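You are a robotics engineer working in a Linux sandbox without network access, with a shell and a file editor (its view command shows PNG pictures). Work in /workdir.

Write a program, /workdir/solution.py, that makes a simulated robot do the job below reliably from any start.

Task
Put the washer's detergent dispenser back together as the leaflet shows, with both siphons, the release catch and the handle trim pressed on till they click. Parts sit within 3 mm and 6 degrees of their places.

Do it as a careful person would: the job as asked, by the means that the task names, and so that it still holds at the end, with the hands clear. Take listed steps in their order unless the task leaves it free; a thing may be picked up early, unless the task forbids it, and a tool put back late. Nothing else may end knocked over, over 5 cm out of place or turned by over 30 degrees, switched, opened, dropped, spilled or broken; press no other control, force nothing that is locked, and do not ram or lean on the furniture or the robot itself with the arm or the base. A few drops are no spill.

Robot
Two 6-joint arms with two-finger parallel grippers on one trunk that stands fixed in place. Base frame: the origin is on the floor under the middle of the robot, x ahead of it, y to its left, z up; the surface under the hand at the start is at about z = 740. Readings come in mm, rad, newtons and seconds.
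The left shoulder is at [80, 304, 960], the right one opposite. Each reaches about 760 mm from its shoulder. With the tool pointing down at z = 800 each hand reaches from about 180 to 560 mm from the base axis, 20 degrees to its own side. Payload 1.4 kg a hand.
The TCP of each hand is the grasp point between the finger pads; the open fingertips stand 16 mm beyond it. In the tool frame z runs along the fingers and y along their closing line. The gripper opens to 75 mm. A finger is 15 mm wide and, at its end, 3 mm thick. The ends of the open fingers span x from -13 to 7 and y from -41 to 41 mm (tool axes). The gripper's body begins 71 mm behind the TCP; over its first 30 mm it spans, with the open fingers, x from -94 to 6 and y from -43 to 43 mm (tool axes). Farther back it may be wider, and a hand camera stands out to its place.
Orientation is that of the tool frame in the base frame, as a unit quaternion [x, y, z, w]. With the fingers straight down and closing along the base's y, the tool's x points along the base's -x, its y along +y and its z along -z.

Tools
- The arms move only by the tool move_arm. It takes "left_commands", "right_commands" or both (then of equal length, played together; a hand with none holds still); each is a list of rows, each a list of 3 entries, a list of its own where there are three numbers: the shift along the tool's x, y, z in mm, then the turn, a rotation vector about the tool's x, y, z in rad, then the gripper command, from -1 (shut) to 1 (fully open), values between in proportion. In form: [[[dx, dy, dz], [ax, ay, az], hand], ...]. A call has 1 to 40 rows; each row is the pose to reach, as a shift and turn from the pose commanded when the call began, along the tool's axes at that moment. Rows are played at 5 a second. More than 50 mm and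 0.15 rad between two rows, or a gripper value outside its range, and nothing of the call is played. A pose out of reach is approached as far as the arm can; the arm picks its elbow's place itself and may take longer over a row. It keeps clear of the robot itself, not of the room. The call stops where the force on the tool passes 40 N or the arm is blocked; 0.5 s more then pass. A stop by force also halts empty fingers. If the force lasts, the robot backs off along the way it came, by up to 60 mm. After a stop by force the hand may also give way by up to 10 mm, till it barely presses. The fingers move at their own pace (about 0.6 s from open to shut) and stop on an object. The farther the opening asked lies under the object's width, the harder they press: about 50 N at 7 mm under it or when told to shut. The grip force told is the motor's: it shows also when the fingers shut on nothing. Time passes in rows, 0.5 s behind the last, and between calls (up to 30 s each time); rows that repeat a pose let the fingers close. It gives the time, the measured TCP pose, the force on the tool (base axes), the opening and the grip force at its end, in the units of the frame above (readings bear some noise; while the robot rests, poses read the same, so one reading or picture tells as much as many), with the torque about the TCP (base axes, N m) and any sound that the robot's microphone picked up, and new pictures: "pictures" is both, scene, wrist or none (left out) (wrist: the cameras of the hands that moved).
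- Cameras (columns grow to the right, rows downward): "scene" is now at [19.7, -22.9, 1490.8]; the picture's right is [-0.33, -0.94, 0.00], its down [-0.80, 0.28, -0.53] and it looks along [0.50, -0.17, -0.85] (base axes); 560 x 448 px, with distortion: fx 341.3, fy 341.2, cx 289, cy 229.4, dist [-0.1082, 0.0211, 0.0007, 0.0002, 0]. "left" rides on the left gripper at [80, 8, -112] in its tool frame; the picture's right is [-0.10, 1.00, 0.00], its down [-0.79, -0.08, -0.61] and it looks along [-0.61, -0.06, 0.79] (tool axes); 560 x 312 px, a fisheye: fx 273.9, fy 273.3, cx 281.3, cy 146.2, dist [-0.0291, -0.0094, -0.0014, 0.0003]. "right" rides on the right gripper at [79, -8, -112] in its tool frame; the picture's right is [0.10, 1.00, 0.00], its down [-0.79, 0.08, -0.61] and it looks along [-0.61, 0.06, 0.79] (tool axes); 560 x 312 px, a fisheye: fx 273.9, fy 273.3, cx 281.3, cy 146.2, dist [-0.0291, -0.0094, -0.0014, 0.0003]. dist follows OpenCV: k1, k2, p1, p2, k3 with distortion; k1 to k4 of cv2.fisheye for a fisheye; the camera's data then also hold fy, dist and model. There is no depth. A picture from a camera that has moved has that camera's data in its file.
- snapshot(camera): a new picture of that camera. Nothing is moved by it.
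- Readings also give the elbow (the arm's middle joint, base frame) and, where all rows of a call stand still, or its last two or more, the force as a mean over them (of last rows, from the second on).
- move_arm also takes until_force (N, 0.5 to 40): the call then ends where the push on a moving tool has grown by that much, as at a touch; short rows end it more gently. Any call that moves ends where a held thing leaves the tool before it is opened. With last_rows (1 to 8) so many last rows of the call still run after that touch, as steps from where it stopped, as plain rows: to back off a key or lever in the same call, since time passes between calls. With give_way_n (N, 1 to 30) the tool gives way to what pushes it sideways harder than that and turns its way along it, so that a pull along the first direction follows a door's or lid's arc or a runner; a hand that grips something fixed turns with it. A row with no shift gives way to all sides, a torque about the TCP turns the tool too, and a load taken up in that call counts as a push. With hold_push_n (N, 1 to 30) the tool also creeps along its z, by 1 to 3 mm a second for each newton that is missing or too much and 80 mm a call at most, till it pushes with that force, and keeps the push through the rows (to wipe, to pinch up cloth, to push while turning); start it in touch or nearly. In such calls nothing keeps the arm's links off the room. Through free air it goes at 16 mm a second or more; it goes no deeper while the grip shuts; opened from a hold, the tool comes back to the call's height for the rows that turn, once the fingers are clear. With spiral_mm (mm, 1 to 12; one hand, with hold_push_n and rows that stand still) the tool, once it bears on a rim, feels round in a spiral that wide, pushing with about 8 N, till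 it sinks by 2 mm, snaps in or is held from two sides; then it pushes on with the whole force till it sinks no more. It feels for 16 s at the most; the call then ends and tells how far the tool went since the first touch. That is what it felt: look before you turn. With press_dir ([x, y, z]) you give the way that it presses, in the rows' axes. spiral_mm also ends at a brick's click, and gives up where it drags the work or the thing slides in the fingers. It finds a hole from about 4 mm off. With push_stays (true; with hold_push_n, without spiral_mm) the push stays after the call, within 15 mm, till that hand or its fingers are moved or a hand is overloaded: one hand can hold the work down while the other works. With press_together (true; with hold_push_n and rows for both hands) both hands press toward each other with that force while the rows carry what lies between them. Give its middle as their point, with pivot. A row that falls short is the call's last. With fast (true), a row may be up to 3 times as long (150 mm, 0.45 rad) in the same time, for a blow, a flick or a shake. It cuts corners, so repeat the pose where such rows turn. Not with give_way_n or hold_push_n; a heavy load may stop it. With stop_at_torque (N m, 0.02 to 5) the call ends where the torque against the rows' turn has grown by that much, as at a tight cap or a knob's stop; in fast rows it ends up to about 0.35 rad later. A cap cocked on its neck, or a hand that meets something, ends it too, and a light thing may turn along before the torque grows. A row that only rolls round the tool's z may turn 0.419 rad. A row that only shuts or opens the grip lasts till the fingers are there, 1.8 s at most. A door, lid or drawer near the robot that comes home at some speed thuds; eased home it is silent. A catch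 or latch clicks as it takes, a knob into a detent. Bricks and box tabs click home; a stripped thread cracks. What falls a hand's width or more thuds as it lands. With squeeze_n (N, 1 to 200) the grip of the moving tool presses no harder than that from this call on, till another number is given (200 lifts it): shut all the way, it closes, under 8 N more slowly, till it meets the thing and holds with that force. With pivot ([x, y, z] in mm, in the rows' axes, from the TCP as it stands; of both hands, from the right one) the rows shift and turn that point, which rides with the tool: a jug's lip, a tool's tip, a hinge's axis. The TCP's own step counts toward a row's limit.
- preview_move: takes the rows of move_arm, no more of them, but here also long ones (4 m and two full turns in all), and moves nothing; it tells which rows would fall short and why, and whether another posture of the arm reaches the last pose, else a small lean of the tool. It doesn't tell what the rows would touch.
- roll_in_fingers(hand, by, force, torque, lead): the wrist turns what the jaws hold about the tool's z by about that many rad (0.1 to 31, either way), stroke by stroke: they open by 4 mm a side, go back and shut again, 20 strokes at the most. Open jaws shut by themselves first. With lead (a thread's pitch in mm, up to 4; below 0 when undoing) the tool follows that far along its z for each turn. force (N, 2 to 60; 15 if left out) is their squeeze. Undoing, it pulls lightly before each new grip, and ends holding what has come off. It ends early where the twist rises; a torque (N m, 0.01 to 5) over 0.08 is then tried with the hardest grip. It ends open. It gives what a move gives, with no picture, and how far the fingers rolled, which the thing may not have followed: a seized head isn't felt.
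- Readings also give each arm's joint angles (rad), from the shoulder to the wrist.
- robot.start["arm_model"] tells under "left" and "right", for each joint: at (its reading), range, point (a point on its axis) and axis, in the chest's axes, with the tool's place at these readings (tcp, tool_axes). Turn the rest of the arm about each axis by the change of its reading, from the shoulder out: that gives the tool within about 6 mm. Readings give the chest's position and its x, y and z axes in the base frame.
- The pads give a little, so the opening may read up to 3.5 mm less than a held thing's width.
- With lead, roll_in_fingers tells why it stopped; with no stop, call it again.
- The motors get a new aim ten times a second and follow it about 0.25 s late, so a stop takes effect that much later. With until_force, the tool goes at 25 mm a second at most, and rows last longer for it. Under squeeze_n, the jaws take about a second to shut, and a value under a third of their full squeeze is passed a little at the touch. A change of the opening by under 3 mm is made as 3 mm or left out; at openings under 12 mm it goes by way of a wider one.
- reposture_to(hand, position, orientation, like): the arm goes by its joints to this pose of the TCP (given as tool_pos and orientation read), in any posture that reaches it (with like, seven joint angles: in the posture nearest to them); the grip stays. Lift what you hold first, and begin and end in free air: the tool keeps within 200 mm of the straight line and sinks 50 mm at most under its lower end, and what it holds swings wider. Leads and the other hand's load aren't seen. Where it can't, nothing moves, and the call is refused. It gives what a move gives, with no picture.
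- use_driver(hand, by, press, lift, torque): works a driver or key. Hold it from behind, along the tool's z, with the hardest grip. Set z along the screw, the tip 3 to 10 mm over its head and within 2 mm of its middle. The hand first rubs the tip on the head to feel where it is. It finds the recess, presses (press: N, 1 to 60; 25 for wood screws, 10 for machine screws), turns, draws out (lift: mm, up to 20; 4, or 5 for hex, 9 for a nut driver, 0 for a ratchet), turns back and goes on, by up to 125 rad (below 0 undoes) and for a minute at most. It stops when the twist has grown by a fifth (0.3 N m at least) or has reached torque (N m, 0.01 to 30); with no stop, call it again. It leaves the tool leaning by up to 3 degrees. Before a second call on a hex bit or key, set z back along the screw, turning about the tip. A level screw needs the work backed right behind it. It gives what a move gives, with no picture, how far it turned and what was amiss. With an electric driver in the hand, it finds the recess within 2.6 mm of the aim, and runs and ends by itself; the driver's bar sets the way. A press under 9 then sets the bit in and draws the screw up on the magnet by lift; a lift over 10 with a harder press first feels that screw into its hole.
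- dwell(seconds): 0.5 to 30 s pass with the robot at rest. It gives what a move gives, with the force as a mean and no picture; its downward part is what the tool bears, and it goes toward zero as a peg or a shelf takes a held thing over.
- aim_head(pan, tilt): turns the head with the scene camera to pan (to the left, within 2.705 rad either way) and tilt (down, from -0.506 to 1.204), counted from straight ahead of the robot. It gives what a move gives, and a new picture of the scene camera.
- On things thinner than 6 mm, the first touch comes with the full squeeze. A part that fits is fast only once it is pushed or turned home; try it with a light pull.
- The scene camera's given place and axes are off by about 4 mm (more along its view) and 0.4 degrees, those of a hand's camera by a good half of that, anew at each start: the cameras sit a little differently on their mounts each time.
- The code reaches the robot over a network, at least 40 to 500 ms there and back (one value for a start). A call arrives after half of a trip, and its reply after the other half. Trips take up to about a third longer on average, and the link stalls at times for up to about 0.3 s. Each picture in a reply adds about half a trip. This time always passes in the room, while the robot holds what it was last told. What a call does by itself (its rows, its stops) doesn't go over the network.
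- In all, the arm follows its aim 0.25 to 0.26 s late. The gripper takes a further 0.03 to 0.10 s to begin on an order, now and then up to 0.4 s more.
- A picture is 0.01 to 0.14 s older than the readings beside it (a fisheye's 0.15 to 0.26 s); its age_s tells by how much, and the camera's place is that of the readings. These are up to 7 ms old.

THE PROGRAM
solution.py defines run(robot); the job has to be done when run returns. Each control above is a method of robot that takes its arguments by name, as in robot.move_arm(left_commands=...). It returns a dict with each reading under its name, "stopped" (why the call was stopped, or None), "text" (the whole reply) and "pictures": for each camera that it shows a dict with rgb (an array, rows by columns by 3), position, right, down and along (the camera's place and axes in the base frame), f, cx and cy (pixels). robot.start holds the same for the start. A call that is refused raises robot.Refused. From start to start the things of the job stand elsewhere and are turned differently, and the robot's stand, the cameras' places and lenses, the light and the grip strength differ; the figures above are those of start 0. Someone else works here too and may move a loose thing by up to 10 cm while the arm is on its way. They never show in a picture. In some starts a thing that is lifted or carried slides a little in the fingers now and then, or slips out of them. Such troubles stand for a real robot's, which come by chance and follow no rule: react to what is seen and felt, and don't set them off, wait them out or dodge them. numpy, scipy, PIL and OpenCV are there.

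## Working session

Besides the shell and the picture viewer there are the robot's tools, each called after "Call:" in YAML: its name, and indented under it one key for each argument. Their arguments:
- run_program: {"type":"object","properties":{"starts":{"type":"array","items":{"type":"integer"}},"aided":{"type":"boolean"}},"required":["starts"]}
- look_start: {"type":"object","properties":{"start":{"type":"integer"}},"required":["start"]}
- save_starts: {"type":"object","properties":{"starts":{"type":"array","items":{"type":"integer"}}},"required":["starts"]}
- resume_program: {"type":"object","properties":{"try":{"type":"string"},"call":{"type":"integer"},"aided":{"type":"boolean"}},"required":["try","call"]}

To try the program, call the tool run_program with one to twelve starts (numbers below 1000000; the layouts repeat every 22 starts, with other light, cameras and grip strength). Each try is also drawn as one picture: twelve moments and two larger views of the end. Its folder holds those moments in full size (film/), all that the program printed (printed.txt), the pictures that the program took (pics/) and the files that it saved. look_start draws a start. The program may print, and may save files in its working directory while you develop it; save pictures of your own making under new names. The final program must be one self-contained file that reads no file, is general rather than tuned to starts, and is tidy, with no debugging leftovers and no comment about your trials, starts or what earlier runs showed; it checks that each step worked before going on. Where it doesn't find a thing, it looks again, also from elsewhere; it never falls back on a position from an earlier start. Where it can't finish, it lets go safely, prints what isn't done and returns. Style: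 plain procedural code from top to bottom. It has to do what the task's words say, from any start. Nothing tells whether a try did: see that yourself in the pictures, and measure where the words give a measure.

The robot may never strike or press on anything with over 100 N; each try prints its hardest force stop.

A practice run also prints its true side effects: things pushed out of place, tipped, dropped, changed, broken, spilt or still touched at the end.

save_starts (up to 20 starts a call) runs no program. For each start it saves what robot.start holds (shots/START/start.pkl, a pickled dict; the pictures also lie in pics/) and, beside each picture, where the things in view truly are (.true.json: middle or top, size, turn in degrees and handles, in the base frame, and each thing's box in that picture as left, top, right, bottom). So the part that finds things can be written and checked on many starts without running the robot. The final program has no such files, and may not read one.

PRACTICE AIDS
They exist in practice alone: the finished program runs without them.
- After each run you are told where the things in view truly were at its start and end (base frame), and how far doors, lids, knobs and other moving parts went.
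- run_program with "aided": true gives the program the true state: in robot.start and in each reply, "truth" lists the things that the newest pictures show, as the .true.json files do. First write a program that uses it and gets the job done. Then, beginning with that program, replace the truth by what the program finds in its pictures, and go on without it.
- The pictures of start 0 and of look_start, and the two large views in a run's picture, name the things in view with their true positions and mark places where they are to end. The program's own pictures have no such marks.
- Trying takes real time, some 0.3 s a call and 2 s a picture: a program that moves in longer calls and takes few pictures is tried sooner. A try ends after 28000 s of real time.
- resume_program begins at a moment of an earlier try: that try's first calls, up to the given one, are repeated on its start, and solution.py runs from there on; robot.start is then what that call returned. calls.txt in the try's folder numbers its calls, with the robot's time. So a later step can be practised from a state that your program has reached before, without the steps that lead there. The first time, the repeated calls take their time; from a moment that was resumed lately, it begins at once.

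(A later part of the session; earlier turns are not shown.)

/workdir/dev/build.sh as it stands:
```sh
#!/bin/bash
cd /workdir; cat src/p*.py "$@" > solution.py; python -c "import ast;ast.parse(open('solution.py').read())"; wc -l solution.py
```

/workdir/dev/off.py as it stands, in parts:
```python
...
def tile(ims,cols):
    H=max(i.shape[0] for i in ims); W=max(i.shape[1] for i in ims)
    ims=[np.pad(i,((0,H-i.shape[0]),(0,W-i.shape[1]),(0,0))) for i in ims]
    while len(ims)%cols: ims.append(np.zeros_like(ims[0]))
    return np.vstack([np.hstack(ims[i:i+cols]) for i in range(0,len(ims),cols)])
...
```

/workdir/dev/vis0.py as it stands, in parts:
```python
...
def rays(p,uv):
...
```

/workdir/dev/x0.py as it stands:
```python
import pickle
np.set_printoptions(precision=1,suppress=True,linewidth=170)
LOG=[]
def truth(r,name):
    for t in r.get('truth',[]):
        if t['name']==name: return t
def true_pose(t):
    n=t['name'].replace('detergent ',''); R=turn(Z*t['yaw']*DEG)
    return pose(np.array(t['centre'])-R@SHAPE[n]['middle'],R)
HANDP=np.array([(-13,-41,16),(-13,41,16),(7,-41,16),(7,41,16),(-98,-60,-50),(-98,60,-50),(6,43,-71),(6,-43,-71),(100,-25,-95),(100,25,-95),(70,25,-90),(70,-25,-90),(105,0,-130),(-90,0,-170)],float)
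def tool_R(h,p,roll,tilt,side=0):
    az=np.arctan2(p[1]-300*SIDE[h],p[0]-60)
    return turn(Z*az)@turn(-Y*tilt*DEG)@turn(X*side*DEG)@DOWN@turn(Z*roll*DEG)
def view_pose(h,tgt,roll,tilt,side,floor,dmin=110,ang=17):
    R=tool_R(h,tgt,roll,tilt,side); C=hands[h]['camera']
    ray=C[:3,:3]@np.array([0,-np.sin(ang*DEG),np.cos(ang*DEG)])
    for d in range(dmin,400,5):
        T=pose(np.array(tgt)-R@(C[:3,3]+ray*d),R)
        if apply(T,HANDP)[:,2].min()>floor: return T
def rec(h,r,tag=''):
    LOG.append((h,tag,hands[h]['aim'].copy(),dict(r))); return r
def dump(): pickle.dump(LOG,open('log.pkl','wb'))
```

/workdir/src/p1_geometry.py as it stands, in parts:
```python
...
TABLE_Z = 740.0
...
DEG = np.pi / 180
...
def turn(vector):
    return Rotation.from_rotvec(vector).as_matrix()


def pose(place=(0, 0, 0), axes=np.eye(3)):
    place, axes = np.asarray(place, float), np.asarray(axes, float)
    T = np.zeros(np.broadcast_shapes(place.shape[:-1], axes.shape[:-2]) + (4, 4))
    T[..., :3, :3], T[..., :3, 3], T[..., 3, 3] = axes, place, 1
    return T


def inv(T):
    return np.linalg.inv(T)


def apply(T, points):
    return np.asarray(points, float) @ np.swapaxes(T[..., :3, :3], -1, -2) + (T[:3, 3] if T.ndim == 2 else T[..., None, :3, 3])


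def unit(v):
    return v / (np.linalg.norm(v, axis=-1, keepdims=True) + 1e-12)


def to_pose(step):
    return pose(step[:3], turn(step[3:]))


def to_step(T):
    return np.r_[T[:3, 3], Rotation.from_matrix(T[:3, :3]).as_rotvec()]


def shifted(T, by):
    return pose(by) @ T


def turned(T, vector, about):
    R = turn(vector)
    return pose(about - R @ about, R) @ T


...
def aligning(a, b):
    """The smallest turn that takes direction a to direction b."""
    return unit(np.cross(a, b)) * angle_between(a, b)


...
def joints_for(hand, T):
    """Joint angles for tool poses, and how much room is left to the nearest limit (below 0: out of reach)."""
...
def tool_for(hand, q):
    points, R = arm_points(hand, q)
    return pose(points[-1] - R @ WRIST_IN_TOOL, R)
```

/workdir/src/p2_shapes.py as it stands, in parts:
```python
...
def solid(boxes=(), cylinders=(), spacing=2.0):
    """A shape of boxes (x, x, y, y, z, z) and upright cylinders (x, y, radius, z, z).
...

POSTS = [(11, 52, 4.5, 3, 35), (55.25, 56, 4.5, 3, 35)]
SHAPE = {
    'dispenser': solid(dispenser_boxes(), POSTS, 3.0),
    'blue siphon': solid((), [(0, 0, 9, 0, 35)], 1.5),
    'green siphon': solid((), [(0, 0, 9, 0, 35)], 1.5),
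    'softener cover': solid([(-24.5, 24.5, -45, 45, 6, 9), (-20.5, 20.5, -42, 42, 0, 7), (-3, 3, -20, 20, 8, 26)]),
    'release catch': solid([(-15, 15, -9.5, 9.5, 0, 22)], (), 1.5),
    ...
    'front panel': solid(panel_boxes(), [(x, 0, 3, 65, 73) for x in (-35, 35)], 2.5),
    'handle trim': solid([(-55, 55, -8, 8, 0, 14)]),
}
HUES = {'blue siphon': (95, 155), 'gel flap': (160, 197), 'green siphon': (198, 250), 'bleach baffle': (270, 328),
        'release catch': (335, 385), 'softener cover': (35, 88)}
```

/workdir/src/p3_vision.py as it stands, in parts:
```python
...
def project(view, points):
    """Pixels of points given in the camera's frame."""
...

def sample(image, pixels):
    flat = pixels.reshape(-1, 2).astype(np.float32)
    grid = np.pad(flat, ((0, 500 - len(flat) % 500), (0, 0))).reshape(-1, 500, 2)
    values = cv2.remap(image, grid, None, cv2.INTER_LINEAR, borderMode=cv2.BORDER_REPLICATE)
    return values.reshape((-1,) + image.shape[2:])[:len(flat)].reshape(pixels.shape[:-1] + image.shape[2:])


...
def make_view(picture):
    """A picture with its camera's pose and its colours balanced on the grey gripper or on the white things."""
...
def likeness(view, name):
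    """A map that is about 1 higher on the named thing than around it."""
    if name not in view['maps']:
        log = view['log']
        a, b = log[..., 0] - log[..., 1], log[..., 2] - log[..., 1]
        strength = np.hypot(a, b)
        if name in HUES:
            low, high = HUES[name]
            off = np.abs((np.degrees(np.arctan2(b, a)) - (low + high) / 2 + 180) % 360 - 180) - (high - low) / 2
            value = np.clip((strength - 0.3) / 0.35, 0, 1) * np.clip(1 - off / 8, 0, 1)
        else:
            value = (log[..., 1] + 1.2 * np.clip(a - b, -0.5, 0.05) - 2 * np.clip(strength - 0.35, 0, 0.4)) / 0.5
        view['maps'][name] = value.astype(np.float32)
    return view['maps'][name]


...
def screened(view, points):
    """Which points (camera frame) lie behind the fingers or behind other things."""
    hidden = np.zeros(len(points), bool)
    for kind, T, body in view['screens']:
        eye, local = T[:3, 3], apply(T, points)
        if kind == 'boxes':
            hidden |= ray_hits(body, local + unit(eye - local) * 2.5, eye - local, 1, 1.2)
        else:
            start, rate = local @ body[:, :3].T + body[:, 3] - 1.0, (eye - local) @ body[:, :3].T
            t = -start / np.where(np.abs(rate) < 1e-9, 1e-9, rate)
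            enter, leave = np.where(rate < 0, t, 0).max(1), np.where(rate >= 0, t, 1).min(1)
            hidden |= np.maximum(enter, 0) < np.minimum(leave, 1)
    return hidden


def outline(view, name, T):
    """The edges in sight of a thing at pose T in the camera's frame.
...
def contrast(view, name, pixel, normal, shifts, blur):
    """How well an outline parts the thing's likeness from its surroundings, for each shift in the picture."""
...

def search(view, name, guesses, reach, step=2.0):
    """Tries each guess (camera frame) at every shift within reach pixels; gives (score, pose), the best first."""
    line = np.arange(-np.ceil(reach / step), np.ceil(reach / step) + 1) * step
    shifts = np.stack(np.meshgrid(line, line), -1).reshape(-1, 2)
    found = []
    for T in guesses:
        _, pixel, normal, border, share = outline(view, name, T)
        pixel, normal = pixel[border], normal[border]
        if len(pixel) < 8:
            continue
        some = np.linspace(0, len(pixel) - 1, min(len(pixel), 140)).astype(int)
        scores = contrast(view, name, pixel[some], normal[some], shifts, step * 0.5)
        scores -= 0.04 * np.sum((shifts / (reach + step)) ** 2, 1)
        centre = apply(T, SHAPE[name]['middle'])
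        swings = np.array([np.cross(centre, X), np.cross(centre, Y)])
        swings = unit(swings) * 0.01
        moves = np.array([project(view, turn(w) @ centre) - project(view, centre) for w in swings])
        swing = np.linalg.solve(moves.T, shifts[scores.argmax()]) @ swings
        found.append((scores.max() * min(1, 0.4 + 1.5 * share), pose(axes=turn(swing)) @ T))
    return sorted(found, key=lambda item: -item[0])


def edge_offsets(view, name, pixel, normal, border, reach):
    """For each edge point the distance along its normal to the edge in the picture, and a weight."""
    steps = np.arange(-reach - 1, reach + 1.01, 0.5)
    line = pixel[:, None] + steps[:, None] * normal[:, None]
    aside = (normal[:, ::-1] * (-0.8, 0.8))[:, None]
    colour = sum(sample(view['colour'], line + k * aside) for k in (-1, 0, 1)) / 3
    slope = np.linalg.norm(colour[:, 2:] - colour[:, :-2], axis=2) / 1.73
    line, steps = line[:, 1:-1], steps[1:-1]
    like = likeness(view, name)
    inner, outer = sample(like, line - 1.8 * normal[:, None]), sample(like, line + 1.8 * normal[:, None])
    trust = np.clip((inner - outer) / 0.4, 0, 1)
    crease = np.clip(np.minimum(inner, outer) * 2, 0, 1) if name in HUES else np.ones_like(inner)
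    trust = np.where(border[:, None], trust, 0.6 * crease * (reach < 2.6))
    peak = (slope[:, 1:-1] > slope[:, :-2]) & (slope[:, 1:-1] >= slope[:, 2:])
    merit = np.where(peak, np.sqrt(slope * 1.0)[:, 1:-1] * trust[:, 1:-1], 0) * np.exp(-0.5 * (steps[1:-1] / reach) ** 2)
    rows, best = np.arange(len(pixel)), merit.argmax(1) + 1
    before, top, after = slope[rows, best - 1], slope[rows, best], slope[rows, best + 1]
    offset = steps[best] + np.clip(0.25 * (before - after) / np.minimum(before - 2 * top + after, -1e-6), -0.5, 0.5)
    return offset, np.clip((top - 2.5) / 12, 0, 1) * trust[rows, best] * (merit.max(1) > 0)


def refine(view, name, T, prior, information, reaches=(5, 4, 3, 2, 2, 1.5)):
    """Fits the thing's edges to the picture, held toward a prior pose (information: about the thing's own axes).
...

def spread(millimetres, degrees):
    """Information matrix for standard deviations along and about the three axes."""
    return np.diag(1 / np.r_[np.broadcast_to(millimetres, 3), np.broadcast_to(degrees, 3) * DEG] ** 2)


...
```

```bash
cd /workdir && python - <<'EOF'
s=open('src/p3_vision.py').read()
# search: slide in a plane
a=s.index('def search('); b=s.index('def edge_offsets')
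s=s[:a]+'''def search(view, name, guesses, plane, reach, step=2.0):
    """Slides each guess (camera frame) by up to reach pixels in the plane with this normal; gives (score, pose), best first."""
    line = np.arange(-np.ceil(reach / step), np.ceil(reach / step) + 1) * step
    shifts = np.stack(np.meshgrid(line, line), -1).reshape(-1, 2)
    found = []
    for T in guesses:
        _, pixel, normal, border, share = outline(view, name, T)
        pixel, normal = pixel[border], normal[border]
        if len(pixel) < 8:
            continue
        some = np.linspace(0, len(pixel) - 1, min(len(pixel), 140)).astype(int)
        scores = contrast(view, name, pixel[some], normal[some], shifts, step * 0.5)
        scores -= 0.04 * np.sum((shifts / (reach + step)) ** 2, 1)
        centre = apply(T, SHAPE[name]['middle'])
        ray = rays(view, project(view, centre) + shifts[scores.argmax()])
        slide = ray * (centre @ plane) / (ray @ plane) - centre if abs(ray @ plane) > 0.25 else ray * (centre @ ray) - centre
        found.append((scores.max() * min(1, 0.4 + 1.5 * share), shifted(T, slide)))
    return sorted(found, key=lambda item: -item[0])


'''+s[b:]
s=s.replace('''def sample(image, pixels):''','''def rays(view, pixels):
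    """Directions in the camera's frame in which the pixels look."""
    matrix = np.array([[view['f'], 0, view['cx']], [0, view['fy'], view['cy']], [0, 0, 1]])
    undistort = cv2.fisheye.undistortPoints if view['model'] == 'fisheye' else cv2.undistortPoints
    flat = undistort(np.array(pixels, float).reshape(-1, 1, 2), matrix, np.array(view['dist'], float))[:, 0]
    return unit(np.c_[flat, np.ones(len(flat))]).reshape(np.shape(pixels)[:-1] + (3,))


def sample(image, pixels):''')
s=s.replace('''        else:
            value = (log[..., 1]''','''        elif name == 'fingers':
            value = -log.mean(2) / 0.3
        else:
            value = (log[..., 1]''')
a=s.index('def spread(')
s=s[:a]+'''def spread(millimetres, degrees, axes=np.eye(3)):
    """Information matrix for standard deviations along and about three axes (columns, in the thing's frame)."""
    both = np.kron(np.eye(2), axes)
    return both @ np.diag(1 / np.r_[np.broadcast_to(millimetres, 3), np.broadcast_to(degrees, 3) * DEG] ** 2) @ both.T


def gripper_screens(camera_in_tool, opening):
    screens = [('boxes', camera_in_tool, PALM)]
    for sign in (-1, 1):
        for rows in (slice(0, 5), slice(4, 7), slice(6, 9)):
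            planes = np.unique(ConvexHull(finger_corners(opening, sign, FINGER[rows])).equations.round(5), axis=0)
            screens.append(('planes', camera_in_tool, planes))
    return screens


'''
s=s.replace("start, rate = local @ body[:, :3].T + body[:, 3] - 1.0,","start, rate = local @ body[:, :3].T + body[:, 3] - 0.8,")
open('src/p3_vision.py','w').write(s)
s=open('src/p2_shapes.py').read()
s=s.replace('''POSTS = [''','''# A finger in the tool's frame: rows of z, the x of its back and its thickness. Its front is at x = 7.
FINGER = np.array([(16, -4, 2), (12.4, -7.6, 2.3), (4.4, -15, 3.8), (-3.6, -20.7, 5.2), (-13.6, -27, 7.1), (-25.6, -34.7, 12.2),
                   (-38, -56, 20), (-50, -98, 28), (-68, -98, 31)])
PALM = np.array([(-98, 8, -50, 50, -100, -64), (-76, -12, -32, 32, -200, -100)], float)


def finger_corners(opening, sign, rows):
    return np.array([(x, sign * (opening / 2 + out), z) for z, back, thick in rows for x in (back, 7.2) for out in (0, thick)])


def open_fingers():
    """The edges by which the hand's camera sees the outline of its open fingers."""
    edges = []
    for sign in (-1, 1):
        for (z0, back0, thick0), (z1, back1, thick1) in zip(FINGER[1:5], FINGER[2:6]):
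            inner = np.array([(back0, sign * 37.5, z0), (back1, sign * 37.5, z1)]), -sign * Y, unit(-X + 0.8 * Z)
            outer = np.array([(7.2, sign * (37.5 + thick0), z0), (7.2, sign * (37.5 + thick1), z1)]), X, sign * Y
            for ends, a, b in (inner, outer):
                edges += [[point, unit(ends[1] - ends[0]), a, b] for point in np.linspace(*ends, 9, endpoint=False)]
    return {'edges': np.array(edges), 'cylinders': [], 'opaque': np.zeros((0, 6)), 'middle': np.zeros(3)}


POSTS = [''')
s=s.replace("""    'handle trim': solid([(-55, 55, -8, 8, 0, 14)]),
""","""    'handle trim': solid([(-55, 55, -8, 8, 0, 14)]),
    'fingers': open_fingers(),
""")
open('src/p2_shapes.py','w').write(s)
EOF
cat > src/p4_moves.py <<'EOF'
# ---------------------------------------------------------------- moving

MID_POSTURE = np.array([0, 0.4, 1.6, 1.0, np.pi / 2, 0])
hands = {'left': {}, 'right': {}}


def true_pose_at(hand, read, drift=None):
    """Where the tool truly is at a reading: each joint is off by an offset and by a share of its angle."""
    drift = hands[hand]['drift'] if drift is None else drift
    q = joints_for(hand, read)[0]
    return tool_for(hand, q + drift[:6] + drift[6:] * (q - MID_POSTURE))


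def reading_for(hand, T):
    return true_pose_at(hand, T, -hands[hand]['drift'])


def tool(hand):
    return true_pose_at(hand, hands[hand]['read'])


def note(reply):
    for hand, state in hands.items():
        if hand + '_tool_pos' in reply:
            state['read'] = pose(reply[hand + '_tool_pos'], Rotation.from_quat(reply[hand + '_orientation']).as_matrix())
            state['width'] = reply[hand + '_gripper_width']
    return reply


def play(robot, hand, path, pictures='none', **options):
    """Sends the hand along poses as its motors read them; gives the last reply."""
    state = hands[hand]
    for first in range(0, len(path), 40):
        part = path[first:first + 40]
        steps = [to_step(inv(state['aim']) @ T) for T in part]
        rows = [[step[:3].tolist(), step[3:].tolist(), float(np.clip(state['opening'] / 37.5 - 1, -1, 1))] for step in steps]
        wanted = pictures if first + 40 >= len(path) else 'none'
        reply = note(robot.move_arm(**{hand + '_commands': rows}, pictures=wanted, **options))
        fell_short = reply['stopped'] or 'out of reach' in reply['text']
        state['aim'] = state['read'] if fell_short else part[-1]
        if fell_short:
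            break
    return reply


def line(start, end, pace=25.0, swing=0.1):
    """Poses on the straight way between two poses, at most pace mm and swing rad apart."""
    step = to_step(inv(start) @ end)
    count = int(max(np.linalg.norm(step[:3]) / pace, np.linalg.norm(step[3:]) / swing)) + 1
    return [start @ to_pose(step * (k + 1) / count) for k in range(count)]


def arc(hand, start, end):
    """Poses on the way between two poses on which all joints turn evenly, easing in and out."""
    first, last = joints_for(hand, start)[0], joints_for(hand, end)[0]
    fine = np.array([tool_for(hand, q) for q in np.linspace(first, last, 13)])
    steps = np.array([to_step(inv(a) @ b) for a, b in zip(fine, fine[1:])])
    longest = max(np.linalg.norm(steps[:, :3], axis=1).max() / 32, np.linalg.norm(steps[:, 3:], axis=1).max() / 0.1)
    share = np.linspace(0, 1, int(12 * longest * 1.3) + 2)[1:]
    share = 0.4 * share + 0.6 * share ** 2 * (3 - 2 * share)
    return [tool_for(hand, first + (last - first) * u) for u in share]


def slide(robot, hand, target, pace=12.0, **options):
    """Moves the tool straight from where it truly is to a true pose."""
    aim = hands[hand]['aim']
    path = line(aim, aim @ inv(tool(hand)) @ target, pace, pace / 200)
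    return play(robot, hand, path + path[-1:], **options)


def set_jaws(robot, hand, opening, **options):
    hands[hand]['opening'] = opening
    return play(robot, hand, [hands[hand]['aim']] * 6, **options)


EOF
cat > src/p5_looking.py <<'EOF'
# ---------------------------------------------------------------- keeping track of things

places = {}
landmark = {'pose': None, 'doubt': np.diag(np.r_[np.tile(np.repeat([1.3, 1.0], 6) * DEG, 2), np.zeros(6)] ** 2)}


def wake(robot):
    note(robot.start)
    for hand, state in hands.items():
        state.update(aim=state['read'], opening=75.0, load=None, drift=np.zeros(12), mount_known=spread(2.5, 0.01))
        state['camera'] = inv(state['read']) @ make_view(robot.start['pictures'][hand])['pose']


def find_mount(hand, view):
    """Corrects the camera's place on the hand by the outline of the open fingers."""
    state = hands[hand]
    prior = inv(state['camera'])
    T, fit, told = refine(view, 'fingers', prior, prior, state['mount_known'], (12, 10, 7, 5, 3, 2, 1.5))
    if fit > 0.6:
        state['camera'], state['mount_known'] = inv(T), state['mount_known'] + told


def hand_view(robot, hand, reply=None):
    """The picture of the hand's camera, with its true pose and with the gripper as a screen."""
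    state = hands[hand]
    if reply is None or hand not in reply.get('pictures', {}):
        reply = robot.snapshot(camera=hand)
    view = make_view(reply['pictures'][hand])
    if state['width'] > 74.5 and state['mount_known'][2, 2] < 3:
        find_mount(hand, view)
    view.update(hand=hand, pose=tool(hand) @ state['camera'], gripper=gripper_screens(state['camera'], state['width']))
    return view


def set_screens(view, name):
    """Makes everything but the named thing a screen in this view."""
    view['screens'] = list(view.get('gripper', []))
    for other, T in places.items():
        if other != name:
            view['screens'].append(('boxes', inv(T) @ view['pose'], SHAPE[other]['opaque']))


def best_fit(view, name, guesses, axes, reach, millimetres, degrees):
    """The best fit near the guesses, which may lie reach mm off across the last of the axes; gives pose, fit, told."""
    to_camera = inv(view['pose'])
    guesses = [to_camera @ T for T in guesses]
    pixels = reach * view['f'] / np.linalg.norm(apply(guesses[0], SHAPE[name]['middle']))
    axes = to_camera[:3, :3] @ axes
    fits = [(guesses[0], 0.0, np.zeros((6, 6)))]
    for _, T in search(view, name, guesses, axes[:, 2], pixels, 1.0 + pixels / 20)[:3]:
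        fits.append(refine(view, name, T, T, spread(millimetres, degrees, T[:3, :3].T @ axes)))
        if fits[-1][1] > 0.85:
            break
    T, fit, told = max(fits, key=lambda item: item[1])
    return view['pose'] @ T, fit, told


def see(view, name, reach=6.0, turns=(0,), loose=1.0):
    """Looks for a thing that rests near its known place; notes the place and gives how well it fits."""
    set_screens(view, name)
    middle = apply(places[name], SHAPE[name]['middle'])
    guesses = [turned(places[name], Z * angle * DEG, middle) for angle in turns]
    T, fit, told = best_fit(view, name, guesses, np.eye(3), reach, (4, 4, 1.5 * loose), (0.7 * loose, 0.7 * loose, 5))
    if fit > 0.5:
        places[name] = T
        if name == 'dispenser' and fit > 0.7:
            learn_drift(view, told)
    return fit


def see_load(view):
    """Measures how the held thing sits in the fingers; gives how well it fits."""
    state, now = hands[view['hand']], tool(view['hand'])
    name, held = state['load']
    set_screens(view, name)
    guesses = [now @ pose(axes=turn(Y * angle * DEG)) @ held for angle in (0, -5, 5)]
    T, fit, _ = best_fit(view, name, guesses, now[:3, [2, 0, 1]], 3, (2, 2, 0.6), (0.8, 0.8, 3))
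    if fit > 0.5:
        state['load'] = name, inv(now) @ T
    places[name] = now @ state['load'][1]
    return fit


def learn_drift(view, told):
    """One step of a Kalman filter that learns the joints' errors from pictures of the resting dispenser."""
    hand, doubt = view['hand'], landmark['doubt']
    state, seen = hands[hand], inv(view['pose']) @ places['dispenser']
    off = np.full(6, np.inf) if landmark['pose'] is None else to_step(inv(landmark['pose']) @ places['dispenser'])
    if np.linalg.norm(off[:2]) > 20 or abs(off[5]) > 6 * DEG:
        T = places['dispenser']
        landmark['pose'] = pose((*T[:2, 3], TABLE_Z + 1.5), turn(aligning(T[:3, 2], Z)) @ T[:3, :3])
        doubt[24:], doubt[:, 24:] = 0, 0
        doubt[24:, 24:] = inv(spread((30, 30, 1.5), (0.4, 0.4, 10)))

    def miss(change):
        camera = true_pose_at(hand, state['read'], state['drift'] + change[own]) @ state['camera']
        return to_step(inv(landmark['pose'] @ to_pose(change[24:])) @ camera @ seen)

    own = slice(0, 12) if hand == 'left' else slice(12, 24)
    base = miss(np.zeros(30))
    rates = np.stack([(miss(nudge) - base) / 1e-4 for nudge in np.eye(30) * 1e-4], 1)
    noise = inv(told + spread(50, 20)) + inv(spread(1.5, 0.3))
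    gain = doubt @ rates.T @ inv(rates @ doubt @ rates.T + noise)
    change = -gain @ base
    landmark.update(pose=landmark['pose'] @ to_pose(change[24:]), doubt=doubt - gain @ rates @ doubt)
    hands['left']['drift'], hands['right']['drift'] = hands['left']['drift'] + change[:12], hands['right']['drift'] + change[12:24]
    view['pose'] = tool(hand) @ state['camera']
    places['dispenser'] = view['pose'] @ seen


EOF
cat >> dev/x0.py <<'EOF'
def fmt(T): e=to_step(T); return '%s %s'%(e[:3].round(1),(e[3:]/DEG).round(1))
def said(r):
    keep=[l for l in r['text'].split('\n') if not l.startswith(('left_','right_','chest','head pan','time:','left joints','right joints'))]
    return ' | '.join(keep)
def from_truth(r):
    for t in r['truth']:
        n=t['name'].replace('detergent ','')
        if n in SHAPE:
            places[n]=true_pose(t)
            if 'siphon' in n:
                R=turn(Z*t['yaw']*DEG)@turn(X*np.pi/2); places[n]=pose(np.array(t['centre'])-R@SHAPE[n]['middle'],R)
def hop(robot,h,T,high=900,**kw):
    s=hands[h]; a=s['aim']; b=reading_for(h,T)
    up=lambda P: shifted(P,Z*max(0,high-P[2,3]))
    path=line(a,up(a))+arc(h,up(a),up(b))+line(up(b),b,20)
    r=play(robot,h,path+[b]*2,**kw)
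    if r['stopped'] or 'out of reach' in r['text']: print('HOP',said(r))
    return r
def calib(robot,h,views=((0,0,0),(70,15,0),(-70,-10,10),(0,25,-15))):
    for k,v in enumerate(views):
        T=view_pose(h,apply(places['dispenser'],(0,0,40)),*v,850,210)
        if joints_for(h,T)[1]<.05: continue
        view=hand_view(robot,h,hop(robot,h,T,860,pictures='wrist'))
        f=see(view,'dispenser',20 if k==0 else 8,(-4,0,4),4 if k==0 else 1.5)
        print('calib %.2f'%f,places['dispenser'][:3,3],(hands[h]['drift'][:6]/DEG).round(1))
def grasp_pose(at,closing,lean=0):
    c=np.array(closing,float); z=-Z; R=np.array([np.cross(c,z),c,z]).T@turn(Y*lean*DEG); return pose(at,R)
def pick(robot,h,name,g,width,turns=(-6,0,6),extra=22,squeeze=30):
    s=hands[h]; s['opening']=min(75,width+extra)
    view=hand_view(robot,h,hop(robot,h,places[name]@g@pose((0,0,-60)),pictures='wrist'))
    for k,back in enumerate((25,4,0,0)):
        f=see(view,name,12 if k==0 else 4,turns if k==0 else (0,))
        tgt=places[name]@g@pose((0,0,-back)); print('  pick fit %.2f'%f,fmt(inv(tool(h))@places[name]@g))
        if k==3: break
        r=slide(robot,h,tgt,pictures='wrist'); view=hand_view(robot,h,r)
        if r['stopped']: print(said(r))
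    held=inv(tool(h))@places[name]; held[1,3]-=apply(held,g[:3,3])[1]
    r=set_jaws(robot,h,0,squeeze_n=squeeze); print('  closed',r[h+'_gripper_width'],r[h+'_grasp_force'],said(r))
    s['load']=name,held
    r=slide(robot,h,shifted(tool(h),Z*40),pictures='wrist'); view=hand_view(robot,h,r); f=see_load(view)
    print('  load fit %.2f'%f,fmt(s['load'][1]@g),r[h+'_gripper_width'],said(r))
def insert(robot,h,seat,heights,push=25,depth=25):
    s=hands[h]; name=s['load'][0]
    goal=lambda z: places['dispenser']@shifted(seat,Z*z)@inv(s['load'][1])
    r=hop(robot,h,goal(heights[0]),pictures='wrist')
    for k,z in enumerate(heights[1:]+[None]):
        view=hand_view(robot,h,r); places[name]=tool(h)@s['load'][1]
        f=see(view,'dispenser',8 if k==0 else 3); g=see_load(view)
        print('  ins %.2f %.2f'%(f,g),fmt(inv(seat)@inv(places['dispenser'])@places[name]),np.array(r[h+'_force']),said(r))
        if z is None: break
        r=slide(robot,h,goal(z),6,pictures='wrist')
    for force in (6,push):
        r=slide(robot,h,goal(-depth),3,pictures='wrist',until_force=force)
        view=hand_view(robot,h,r); places[name]=tool(h)@s['load'][1]
        f=see(view,'dispenser',3); g=see_load(view)
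        print('  push %.2f %.2f'%(f,g),fmt(inv(seat)@inv(places['dispenser'])@places[name]),np.array(r[h+'_force']),said(r))
    landmark['pose']=None
def release(robot,h,extra=8):
    s=hands[h]; name=s['load'][0]; s['load']=None
    r=set_jaws(robot,h,s['width']+extra,squeeze_n=200); 
    r=slide(robot,h,shifted(tool(h),Z*50),pictures='wrist'); view=hand_view(robot,h,r)
    f=see(view,'dispenser',4); g=see(view,name,4)
    print('  released %.2f %.2f'%(f,g),fmt(inv(places['dispenser'])@places[name]),said(r))
    t=truth(r,name); d=truth(r,'detergent dispenser')
    if t and d: print('  truth',apply(inv(true_pose(d)),np.array(t['centre'],float))-SHAPE[name]['middle'],t['yaw']-d['yaw'],{k:v for k,v in t.items() if k in('tilt','z_range')})
def best_grasp(h,name,gs,seat):
    opts=[(min(joints_for(h,places[name]@g)[1],joints_for(h,places['dispenser']@seat@f@g)[1]),i,g,f) for i,g in enumerate(gs) for f in (np.eye(4),pose(axes=turn(Z*np.pi)))]
    o=max(opts,key=lambda o:o[0]-.3*abs(joints_for(h,places['dispenser']@seat@o[3]@o[2])[0][5])); return o[2],seat@o[3]
EOF
cat > dev/x2.py <<'EOF'
def run(robot):
    wake(robot); from_truth(robot.start); h='right'
    calib(robot,h)
    for name,gs,w,seat,hs in (
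        ('softener cover',[grasp_pose((0,0,28),s*X) for s in(1,-1)],6,pose((11,49.5,44)),[35,12,10,10]),
        ('release catch',[grasp_pose((0,0,22),s*Y) for s in(1,-1)],19,pose((-44.25,82,40)),[35,14,12,12]),
        ('bleach baffle',[grasp_pose((0,0,66),s*Y) for s in(1,-1)],4,pose((55.25,12,3)),[70,52,50,50]),):
        print(name); g,seat=best_grasp(h,name,gs,seat)
        pick(robot,h,name,g,w); insert(robot,h,seat,hs,push=25 if 'catch' in name else 10); release(robot,h)
EOF
grep -h -A12 '"softener cover"' shots/2/pics/*scene*.true.json | head -30 | tr -d '\n '; dev/build.sh dev/x0.py dev/x2.py
```

```text
{"time_s":0.0,"things":[{"name":"detergentdispenser","centre":[430.0,-264.0,767.0],"size":[156.0,190.0,50.0],"yaw":-92.0,"tilt":1,"foot_top_z":[740.0,795.0],"box":[299,245,364,310]},{"name":"gelflap","centre":[455.0,29.0,779.0],"size":[60.0,4.0,65.0],"yaw":-84.0,"tilt":0,"foot_top_z":[746.0,811.0],"box":[229,281,249,296]},{"name":"bleachbaffle","centre":[466.0,-71.0,779.0],"size":[38.0,4.0,65.0],"yaw":-84.0,"tilt":0,"foot_top_z":[746.0,811.0],"box":[263,272,275,284]},{"name":"softenercover","centre":[380.0,-391.0,753.0],"size":[49.0,90.0,26.0],"yaw":95.0,"tilt":0,"foot_top_z":[740.0,766.0],"box":[356,270,384,297]},{"name":"frontpanel","centre":[656.0,53.0,776.0],"size":[190.0,29.0,73.0],"yaw":-70.0,"tilt":0,"foot_top_z":[740.0,813.0],"box":[198,225,251,262]},{"name":"bluesiphon","centre":[375.0,-112.0,749.0],"size":[18.0,18.0,35.0],"yaw":23.0,"tilt":89,"foot_top_z":[740.0,758.0],"box":[283,298,294,310]},{"name":"greensiphon","centre":[610.0,-553.0,749.0],"size":[18.0,18.0,35.0],"yaw":-177.0,"tilt":89,"foot_top_z":[740.0,758.0]},{"name":"releasecatch","centre":[429.0,-456.0,751.0],"size":[30.0,19.0,22.0],"yaw":-166.0,"tilt":0,"foot_top_z":[740.0,762.0],"box":[374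,261,386,272]},{"name":"handletrim","centre":[381.0,-530.0,747.0],"size":[110.0,16.0,14.0],"yaw":93.0,"tilt":0,"foot_top_z":[740.0,754.0],"box":[390,266,420,280]},{"name":"dryingmat","centre":[574.0,-283.0,741.0],"size":[210.0,230.0,3.0],"yaw":-93.0,"tilt":0,"foot_top_z":[740.0,743.0],"box":[286,220,358,277]}]}720 solution.py
```

Call:
run_program:
  starts: [2]
  aided: true

```text
start 2: the program ran to its end; ended at 130 s after 47 calls; force stops 0; side effects: none; picture: runs/012_start2/film.png
truly, at the start (base frame, mm): detergent dispenser middle [430.0, -264.0, 767.0], turned -92.0 degrees; gel flap middle [455.0, 29.0, 779.0], turned -84.0 degrees; bleach baffle middle [466.0, -71.0, 779.0], turned -84.0 degrees; softener cover middle [380.0, -391.0, 753.0], turned 95.0 degrees; front panel middle [656.0, 53.0, 776.0], turned -70.0 degrees; blue siphon middle [375.0, -112.0, 749.0], turned 23.0 degrees; green siphon middle [610.0, -553.0, 749.0], turned -177.0 degrees; release catch middle [429.0, -456.0, 751.0], turned -166.0 degrees; handle trim middle [381.0, -530.0, 747.0], turned 93.0 degrees; drying mat middle [574.0, -283.0, 741.0], turned -93.0 degrees
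truly, at the end (base frame, mm): detergent dispenser middle [428.0, -264.0, 767.0], turned -91.0 degrees; gel flap middle [455.0, 29.0, 779.0], turned -84.0 degrees; bleach baffle middle [466.0, -71.0, 779.0], turned -84.0 degrees; softener cover middle [475.0, -276.0, 800.0], turned 89.0 degrees; front panel middle [656.0, 53.0, 776.0], turned -70.0 degrees; blue siphon middle [375.0, -112.0, 749.0], turned 23.0 degrees; green siphon middle [610.0, -553.0, 749.0], turned -177.0 degrees; release catch middle [509.0, -222.0, 796.0], turned -87.0 degrees; handle trim middle [381.0, -530.0, 747.0], turned 93.0 degrees; drying mat middle [574.0, -283.0, 741.0], turned -93.0 degrees; slotted rest middle [500.0, -17.0, 750.0], turned -84.0 degrees; leaflet middle [828.0, -252.0, 873.0], turned -89.0 degrees
] 
  ins 0.97 0.98 [-1.   4.4 10.6] [-0.2  0.3 -0.2] [-2.1  0.3  0.1] 
  ins 1.00 0.94 [-0.2 -2.3  9.8] [-1.2  0.4  0.1] [-3.3 -0.3 -0.1] 
  ins 0.99 0.94 [ 0.4 -0.5 10.2] [-0.4  0.3  0.2] [-1.3  0.9 -0.4] 
  push 1.00 0.92 [0.3 0.6 1.9] [ 0.1  0.6 -0. ] [ 6.9 -1.1 -0.8] stopped in row 5 (right hand): the force on the tool changed by as much as was asked; the commanded pose now lies on the row's line, as far along as the tool got
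  push 0.99 0.95 [0.2 1.1 0.7] [0.6 0.5 0.2] [2.  0.8 1.7] stopped in row 9 (right hand): the force on the tool changed by as much as was asked; the commanded pose now lies on the row's line, as far along as the tool got
  released 0.99 0.87 [10.7 48.  44.7] [   0.1   -1.7 -179.6] 
  truth [10.4 47.4 45. ] 180.0 {'tilt': 1}
release catch
  pick fit 0.79 [21.3  0.8 58.2] [ 0.5  0.5 -0.2]
  pick fit 0.76 [ 2.1 -1.3 24.9] [0.3 0.  0.1]
  pick fit 0.76 [1.9 1.  7.3] [-0.   0.2  0.7]
  pick fit 0.93 [-1.   1.1  1.5] [0.1 0.1 0.3]
  closed 18.8 30.4 
  load fit 0.97 [-1.   0.1  0.7] [-0.2 -4.2  0.4] 18.8 
  ins 0.98 0.86 [ 0.6 -1.4 38.8] [-0.2 -2.5 -0.4] [0.7 0.3 1. ] 
  ins 0.98 0.86 [-3.6  1.1 13.7] [0.2 4.  0.5] [0.6 1.  0.6] 
  ins 0.99 0.83 [ 2.4  1.8 10.6] [-0.2  0.4 -0.1] [-2.4 -0.5 -0.7] 
  ins 0.98 0.85 [-0.7  1.5 12.6] [-0.2  4.2  0.1] [0.5 0.2 0.8] 
  push 0.98 0.79 [ 0.9  1.5 10.1] [ 1.  -5.   0.1] [ 0.1 -0.8 -1.7] stopped in row 5 (right hand): the force on the tool changed by as much as was asked; the commanded pose now lies on the row's line, as far along as the tool got
  push 0.96 0.81 [1.3 1.4 8.5] [ 1.8 -6.9 -0.1] [ 1.1  1.8 10.5] 
  released 0.96 0.62 [-42.3  81.6  44.5] [ 0.7 -6.9  4.1] 
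  truth [-43.4  80.3  43. ] 5.0 {'tilt': 1}
bleach baffle
  pick fit 0.00 [-3.1 -3.4 51.9] [ 1.4 -0.6 -0.3]
  pick fit 0.00 [ 2.1  3.  31.2] [-0.3  0.3 -0.1]
  pick fit 0.00 [1.1 1.4 6.9] [-0.3  0.3 -0. ]
  pick fit 0.00 [0.9 1.2 0.6] [-0.3  0.1 -0.1]
  closed 0.0 0.0 
  load fit 0.00 [0.9 0.  0.6] [-0.3  0.1 -0.1] 0.0 
  ins 1.00 0.00 [-0.6  1.7 74.1] [0.5 0.3 0.1] [0.7 0.8 1.1] 
  ins 1.00 0.00 [-1.  -0.6 51.3] [ 0.3  0.1 -0.2] [-0.3 -0.1  0. ] 
  ins 0.99 0.00 [-1.  -0.  48.4] [ 0.3 -0.  -0.2] [-0.3 -0.1  0.6] 
  ins 0.98 0.00 [-0.7  2.  45.4] [ 0.3  0.1 -0.3] [ 0.9 -1.3  0.2] 
  push 0.95 0.00 [ -2.1  -7.5 -14.3] [-0.4  0.1 -0.1] [-1.   0.   2.6] 
  push 0.98 0.00 [  3.2 -10.1 -18.9] [-1.8 -0.8  0.1] [-1.3 -0.4  7.4] 
  released 0.93 0.00 [ 52.6  22.2 -17.4] [  -1.2    2.8 -179.6] 
  truth [-193.6   34.6    4.5] 7.0 {'tilt': 0}
```

```bash
cd /workdir && head -20 runs/012_start2/printed.txt; ls runs/012_start2/pics/*.png | wc -l; ls runs/012_start2/pics/*.png | tr '\n' ' ' | sed 's#runs/012_start2/pics/##g'; cat dev/mont.py; tail -22 runs/012_start2/calls.txt | cut -c1-220
```

```text
calib 0.97 [ 408.8 -262.4  741.2] [-0.  -0.1  1.1  3.3 -0.3  0. ]
calib 0.99 [ 408.9 -266.5  740.4] [-0.2 -0.1  1.   3.5 -0.2 -0.7]
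calib 1.00 [ 408.1 -264.4  741.2] [-0.1 -0.   1.   3.4 -0.2 -1. ]
calib 0.93 [ 410.2 -266.3  740.2] [-0.2  0.2  0.7  3.4 -0.2 -1.2]
softener cover
  pick fit 0.59 [ 8.4  0.4 64.2] [-0.6  0.1  0.7]
  pick fit 0.60 [ 3.9 -0.8 25.3] [-0.1 -0.1  0.2]
  pick fit 0.56 [1.1 0.5 3.9] [-0.3 -0.  -0.2]
  pick fit 0.55 [ 1.5 -0.2 -1. ] [0.2 0.1 0. ]
  closed 5.2 30.7 
  load fit 0.75 [ 2.   0.1 -1.6] [ 0.   1.7 -0.4] 5.2 
  ins 0.94 0.75 [-1.4  3.9 37.3] [-0.2 -0.6 -0.2] [ 0.4 -0.4  0.9] 
  ins 0.97 0.98 [-1.   4.4 10.6] [-0.2  0.3 -0.2] [-2.1  0.3  0.1] 
  ins 1.00 0.94 [-0.2 -2.3  9.8] [-1.2  0.4  0.1] [-3.3 -0.3 -0.1] 
  ins 0.99 0.94 [ 0.4 -0.5 10.2] [-0.4  0.3  0.2] [-1.3  0.9 -0.4] 
  push 1.00 0.92 [0.3 0.6 1.9] [ 0.1  0.6 -0. ] [ 6.9 -1.1 -0.8] stopped in row 5 (right hand): the force on the tool changed by as much as was asked; the commanded pose now lies on the row's line, as far along as the tool got
  push 0.99 0.95 [0.2 1.1 0.7] [0.6 0.5 0.2] [2.  0.8 1.7] stopped in row 9 (right hand): the force on the tool changed by as much as was asked; the commanded pose now lies on the row's line, as far along as the tool got
  released 0.99 0.87 [10.7 48.  44.7] [   0.1   -1.7 -179.6] 
  truth [10.4 47.4 45. ] 180.0 {'tilt': 1}
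release catch
43
000_left.png 000_right.png 000_scene.png 001_right.png 002_right.png 004_right.png 006_right.png 008_right.png 009_right.png 011_right.png 012_right.png 015_right.png 016_right.png 018_right.png 019_right.png 020_right.png 021_right.png 023_right.png 025_right.png 027_right.png 028_right.png 030_right.png 031_right.png 034_right.png 035_right.png 037_right.png 038_right.png 039_right.png 041_right.png 042_right.png 045_right.png 046_right.png 048_right.png 049_right.png 050_right.png 053_right.png 056_right.png 057_right.png 058_right.png 059_right.png 061_right.png 062_right.png 065_right.png import sys,cv2,numpy as np
# usage: mont.py out cols scale rot180(0/1) files...
out,cols,sc,rot=sys.argv[1],int(sys.argv[2]),float(sys.argv[3]),int(sys.argv[4])
ims=[]
for f in sys.argv[5:]:
    im=cv2.imread(f)
    if rot: im=im[::-1,::-1].copy()
    im=cv2.resize(im,None,fx=sc,fy=sc,interpolation=cv2.INTER_CUBIC if sc>1 else cv2.INTER_AREA)
    cv2.putText(im,f.split('/')[-1][:-4],(4,14),0,0.45,(0,255,255),1)
    ims.append(im)
H=max(i.shape[0] for i in ims); W=max(i.shape[1] for i in ims)
ims=[np.pad(i,((0,H-i.shape[0]),(0,W-i.shape[1]),(0,0))) for i in ims]
while len(ims)%cols: ims.append(np.zeros_like(ims[0]))
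cv2.imwrite(out,np.vstack([np.hstack(ims[i:i+cols]) for i in range(0,len(ims),cols)]))
26 75.3 s move_arm
27 77.0 s move_arm
28 78.3 s move_arm
29 80.3 s move_arm
30 83.8 s move_arm
31 86.2 s move_arm
32 88.1 s move_arm
33 91.8 s move_arm
34 93.4 s move_arm
35 95.2 s move_arm
36 96.3 s move_arm
37 99.2 s move_arm
38 101.0 s move_arm
39 109.8 s move_arm
40 112.1 s move_arm
41 114.1 s move_arm
42 115.5 s move_arm
43 116.9 s move_arm
44 122.8 s move_arm
45 124.9 s move_arm
46 127.6 s move_arm
47 129.5 s move_arm
```

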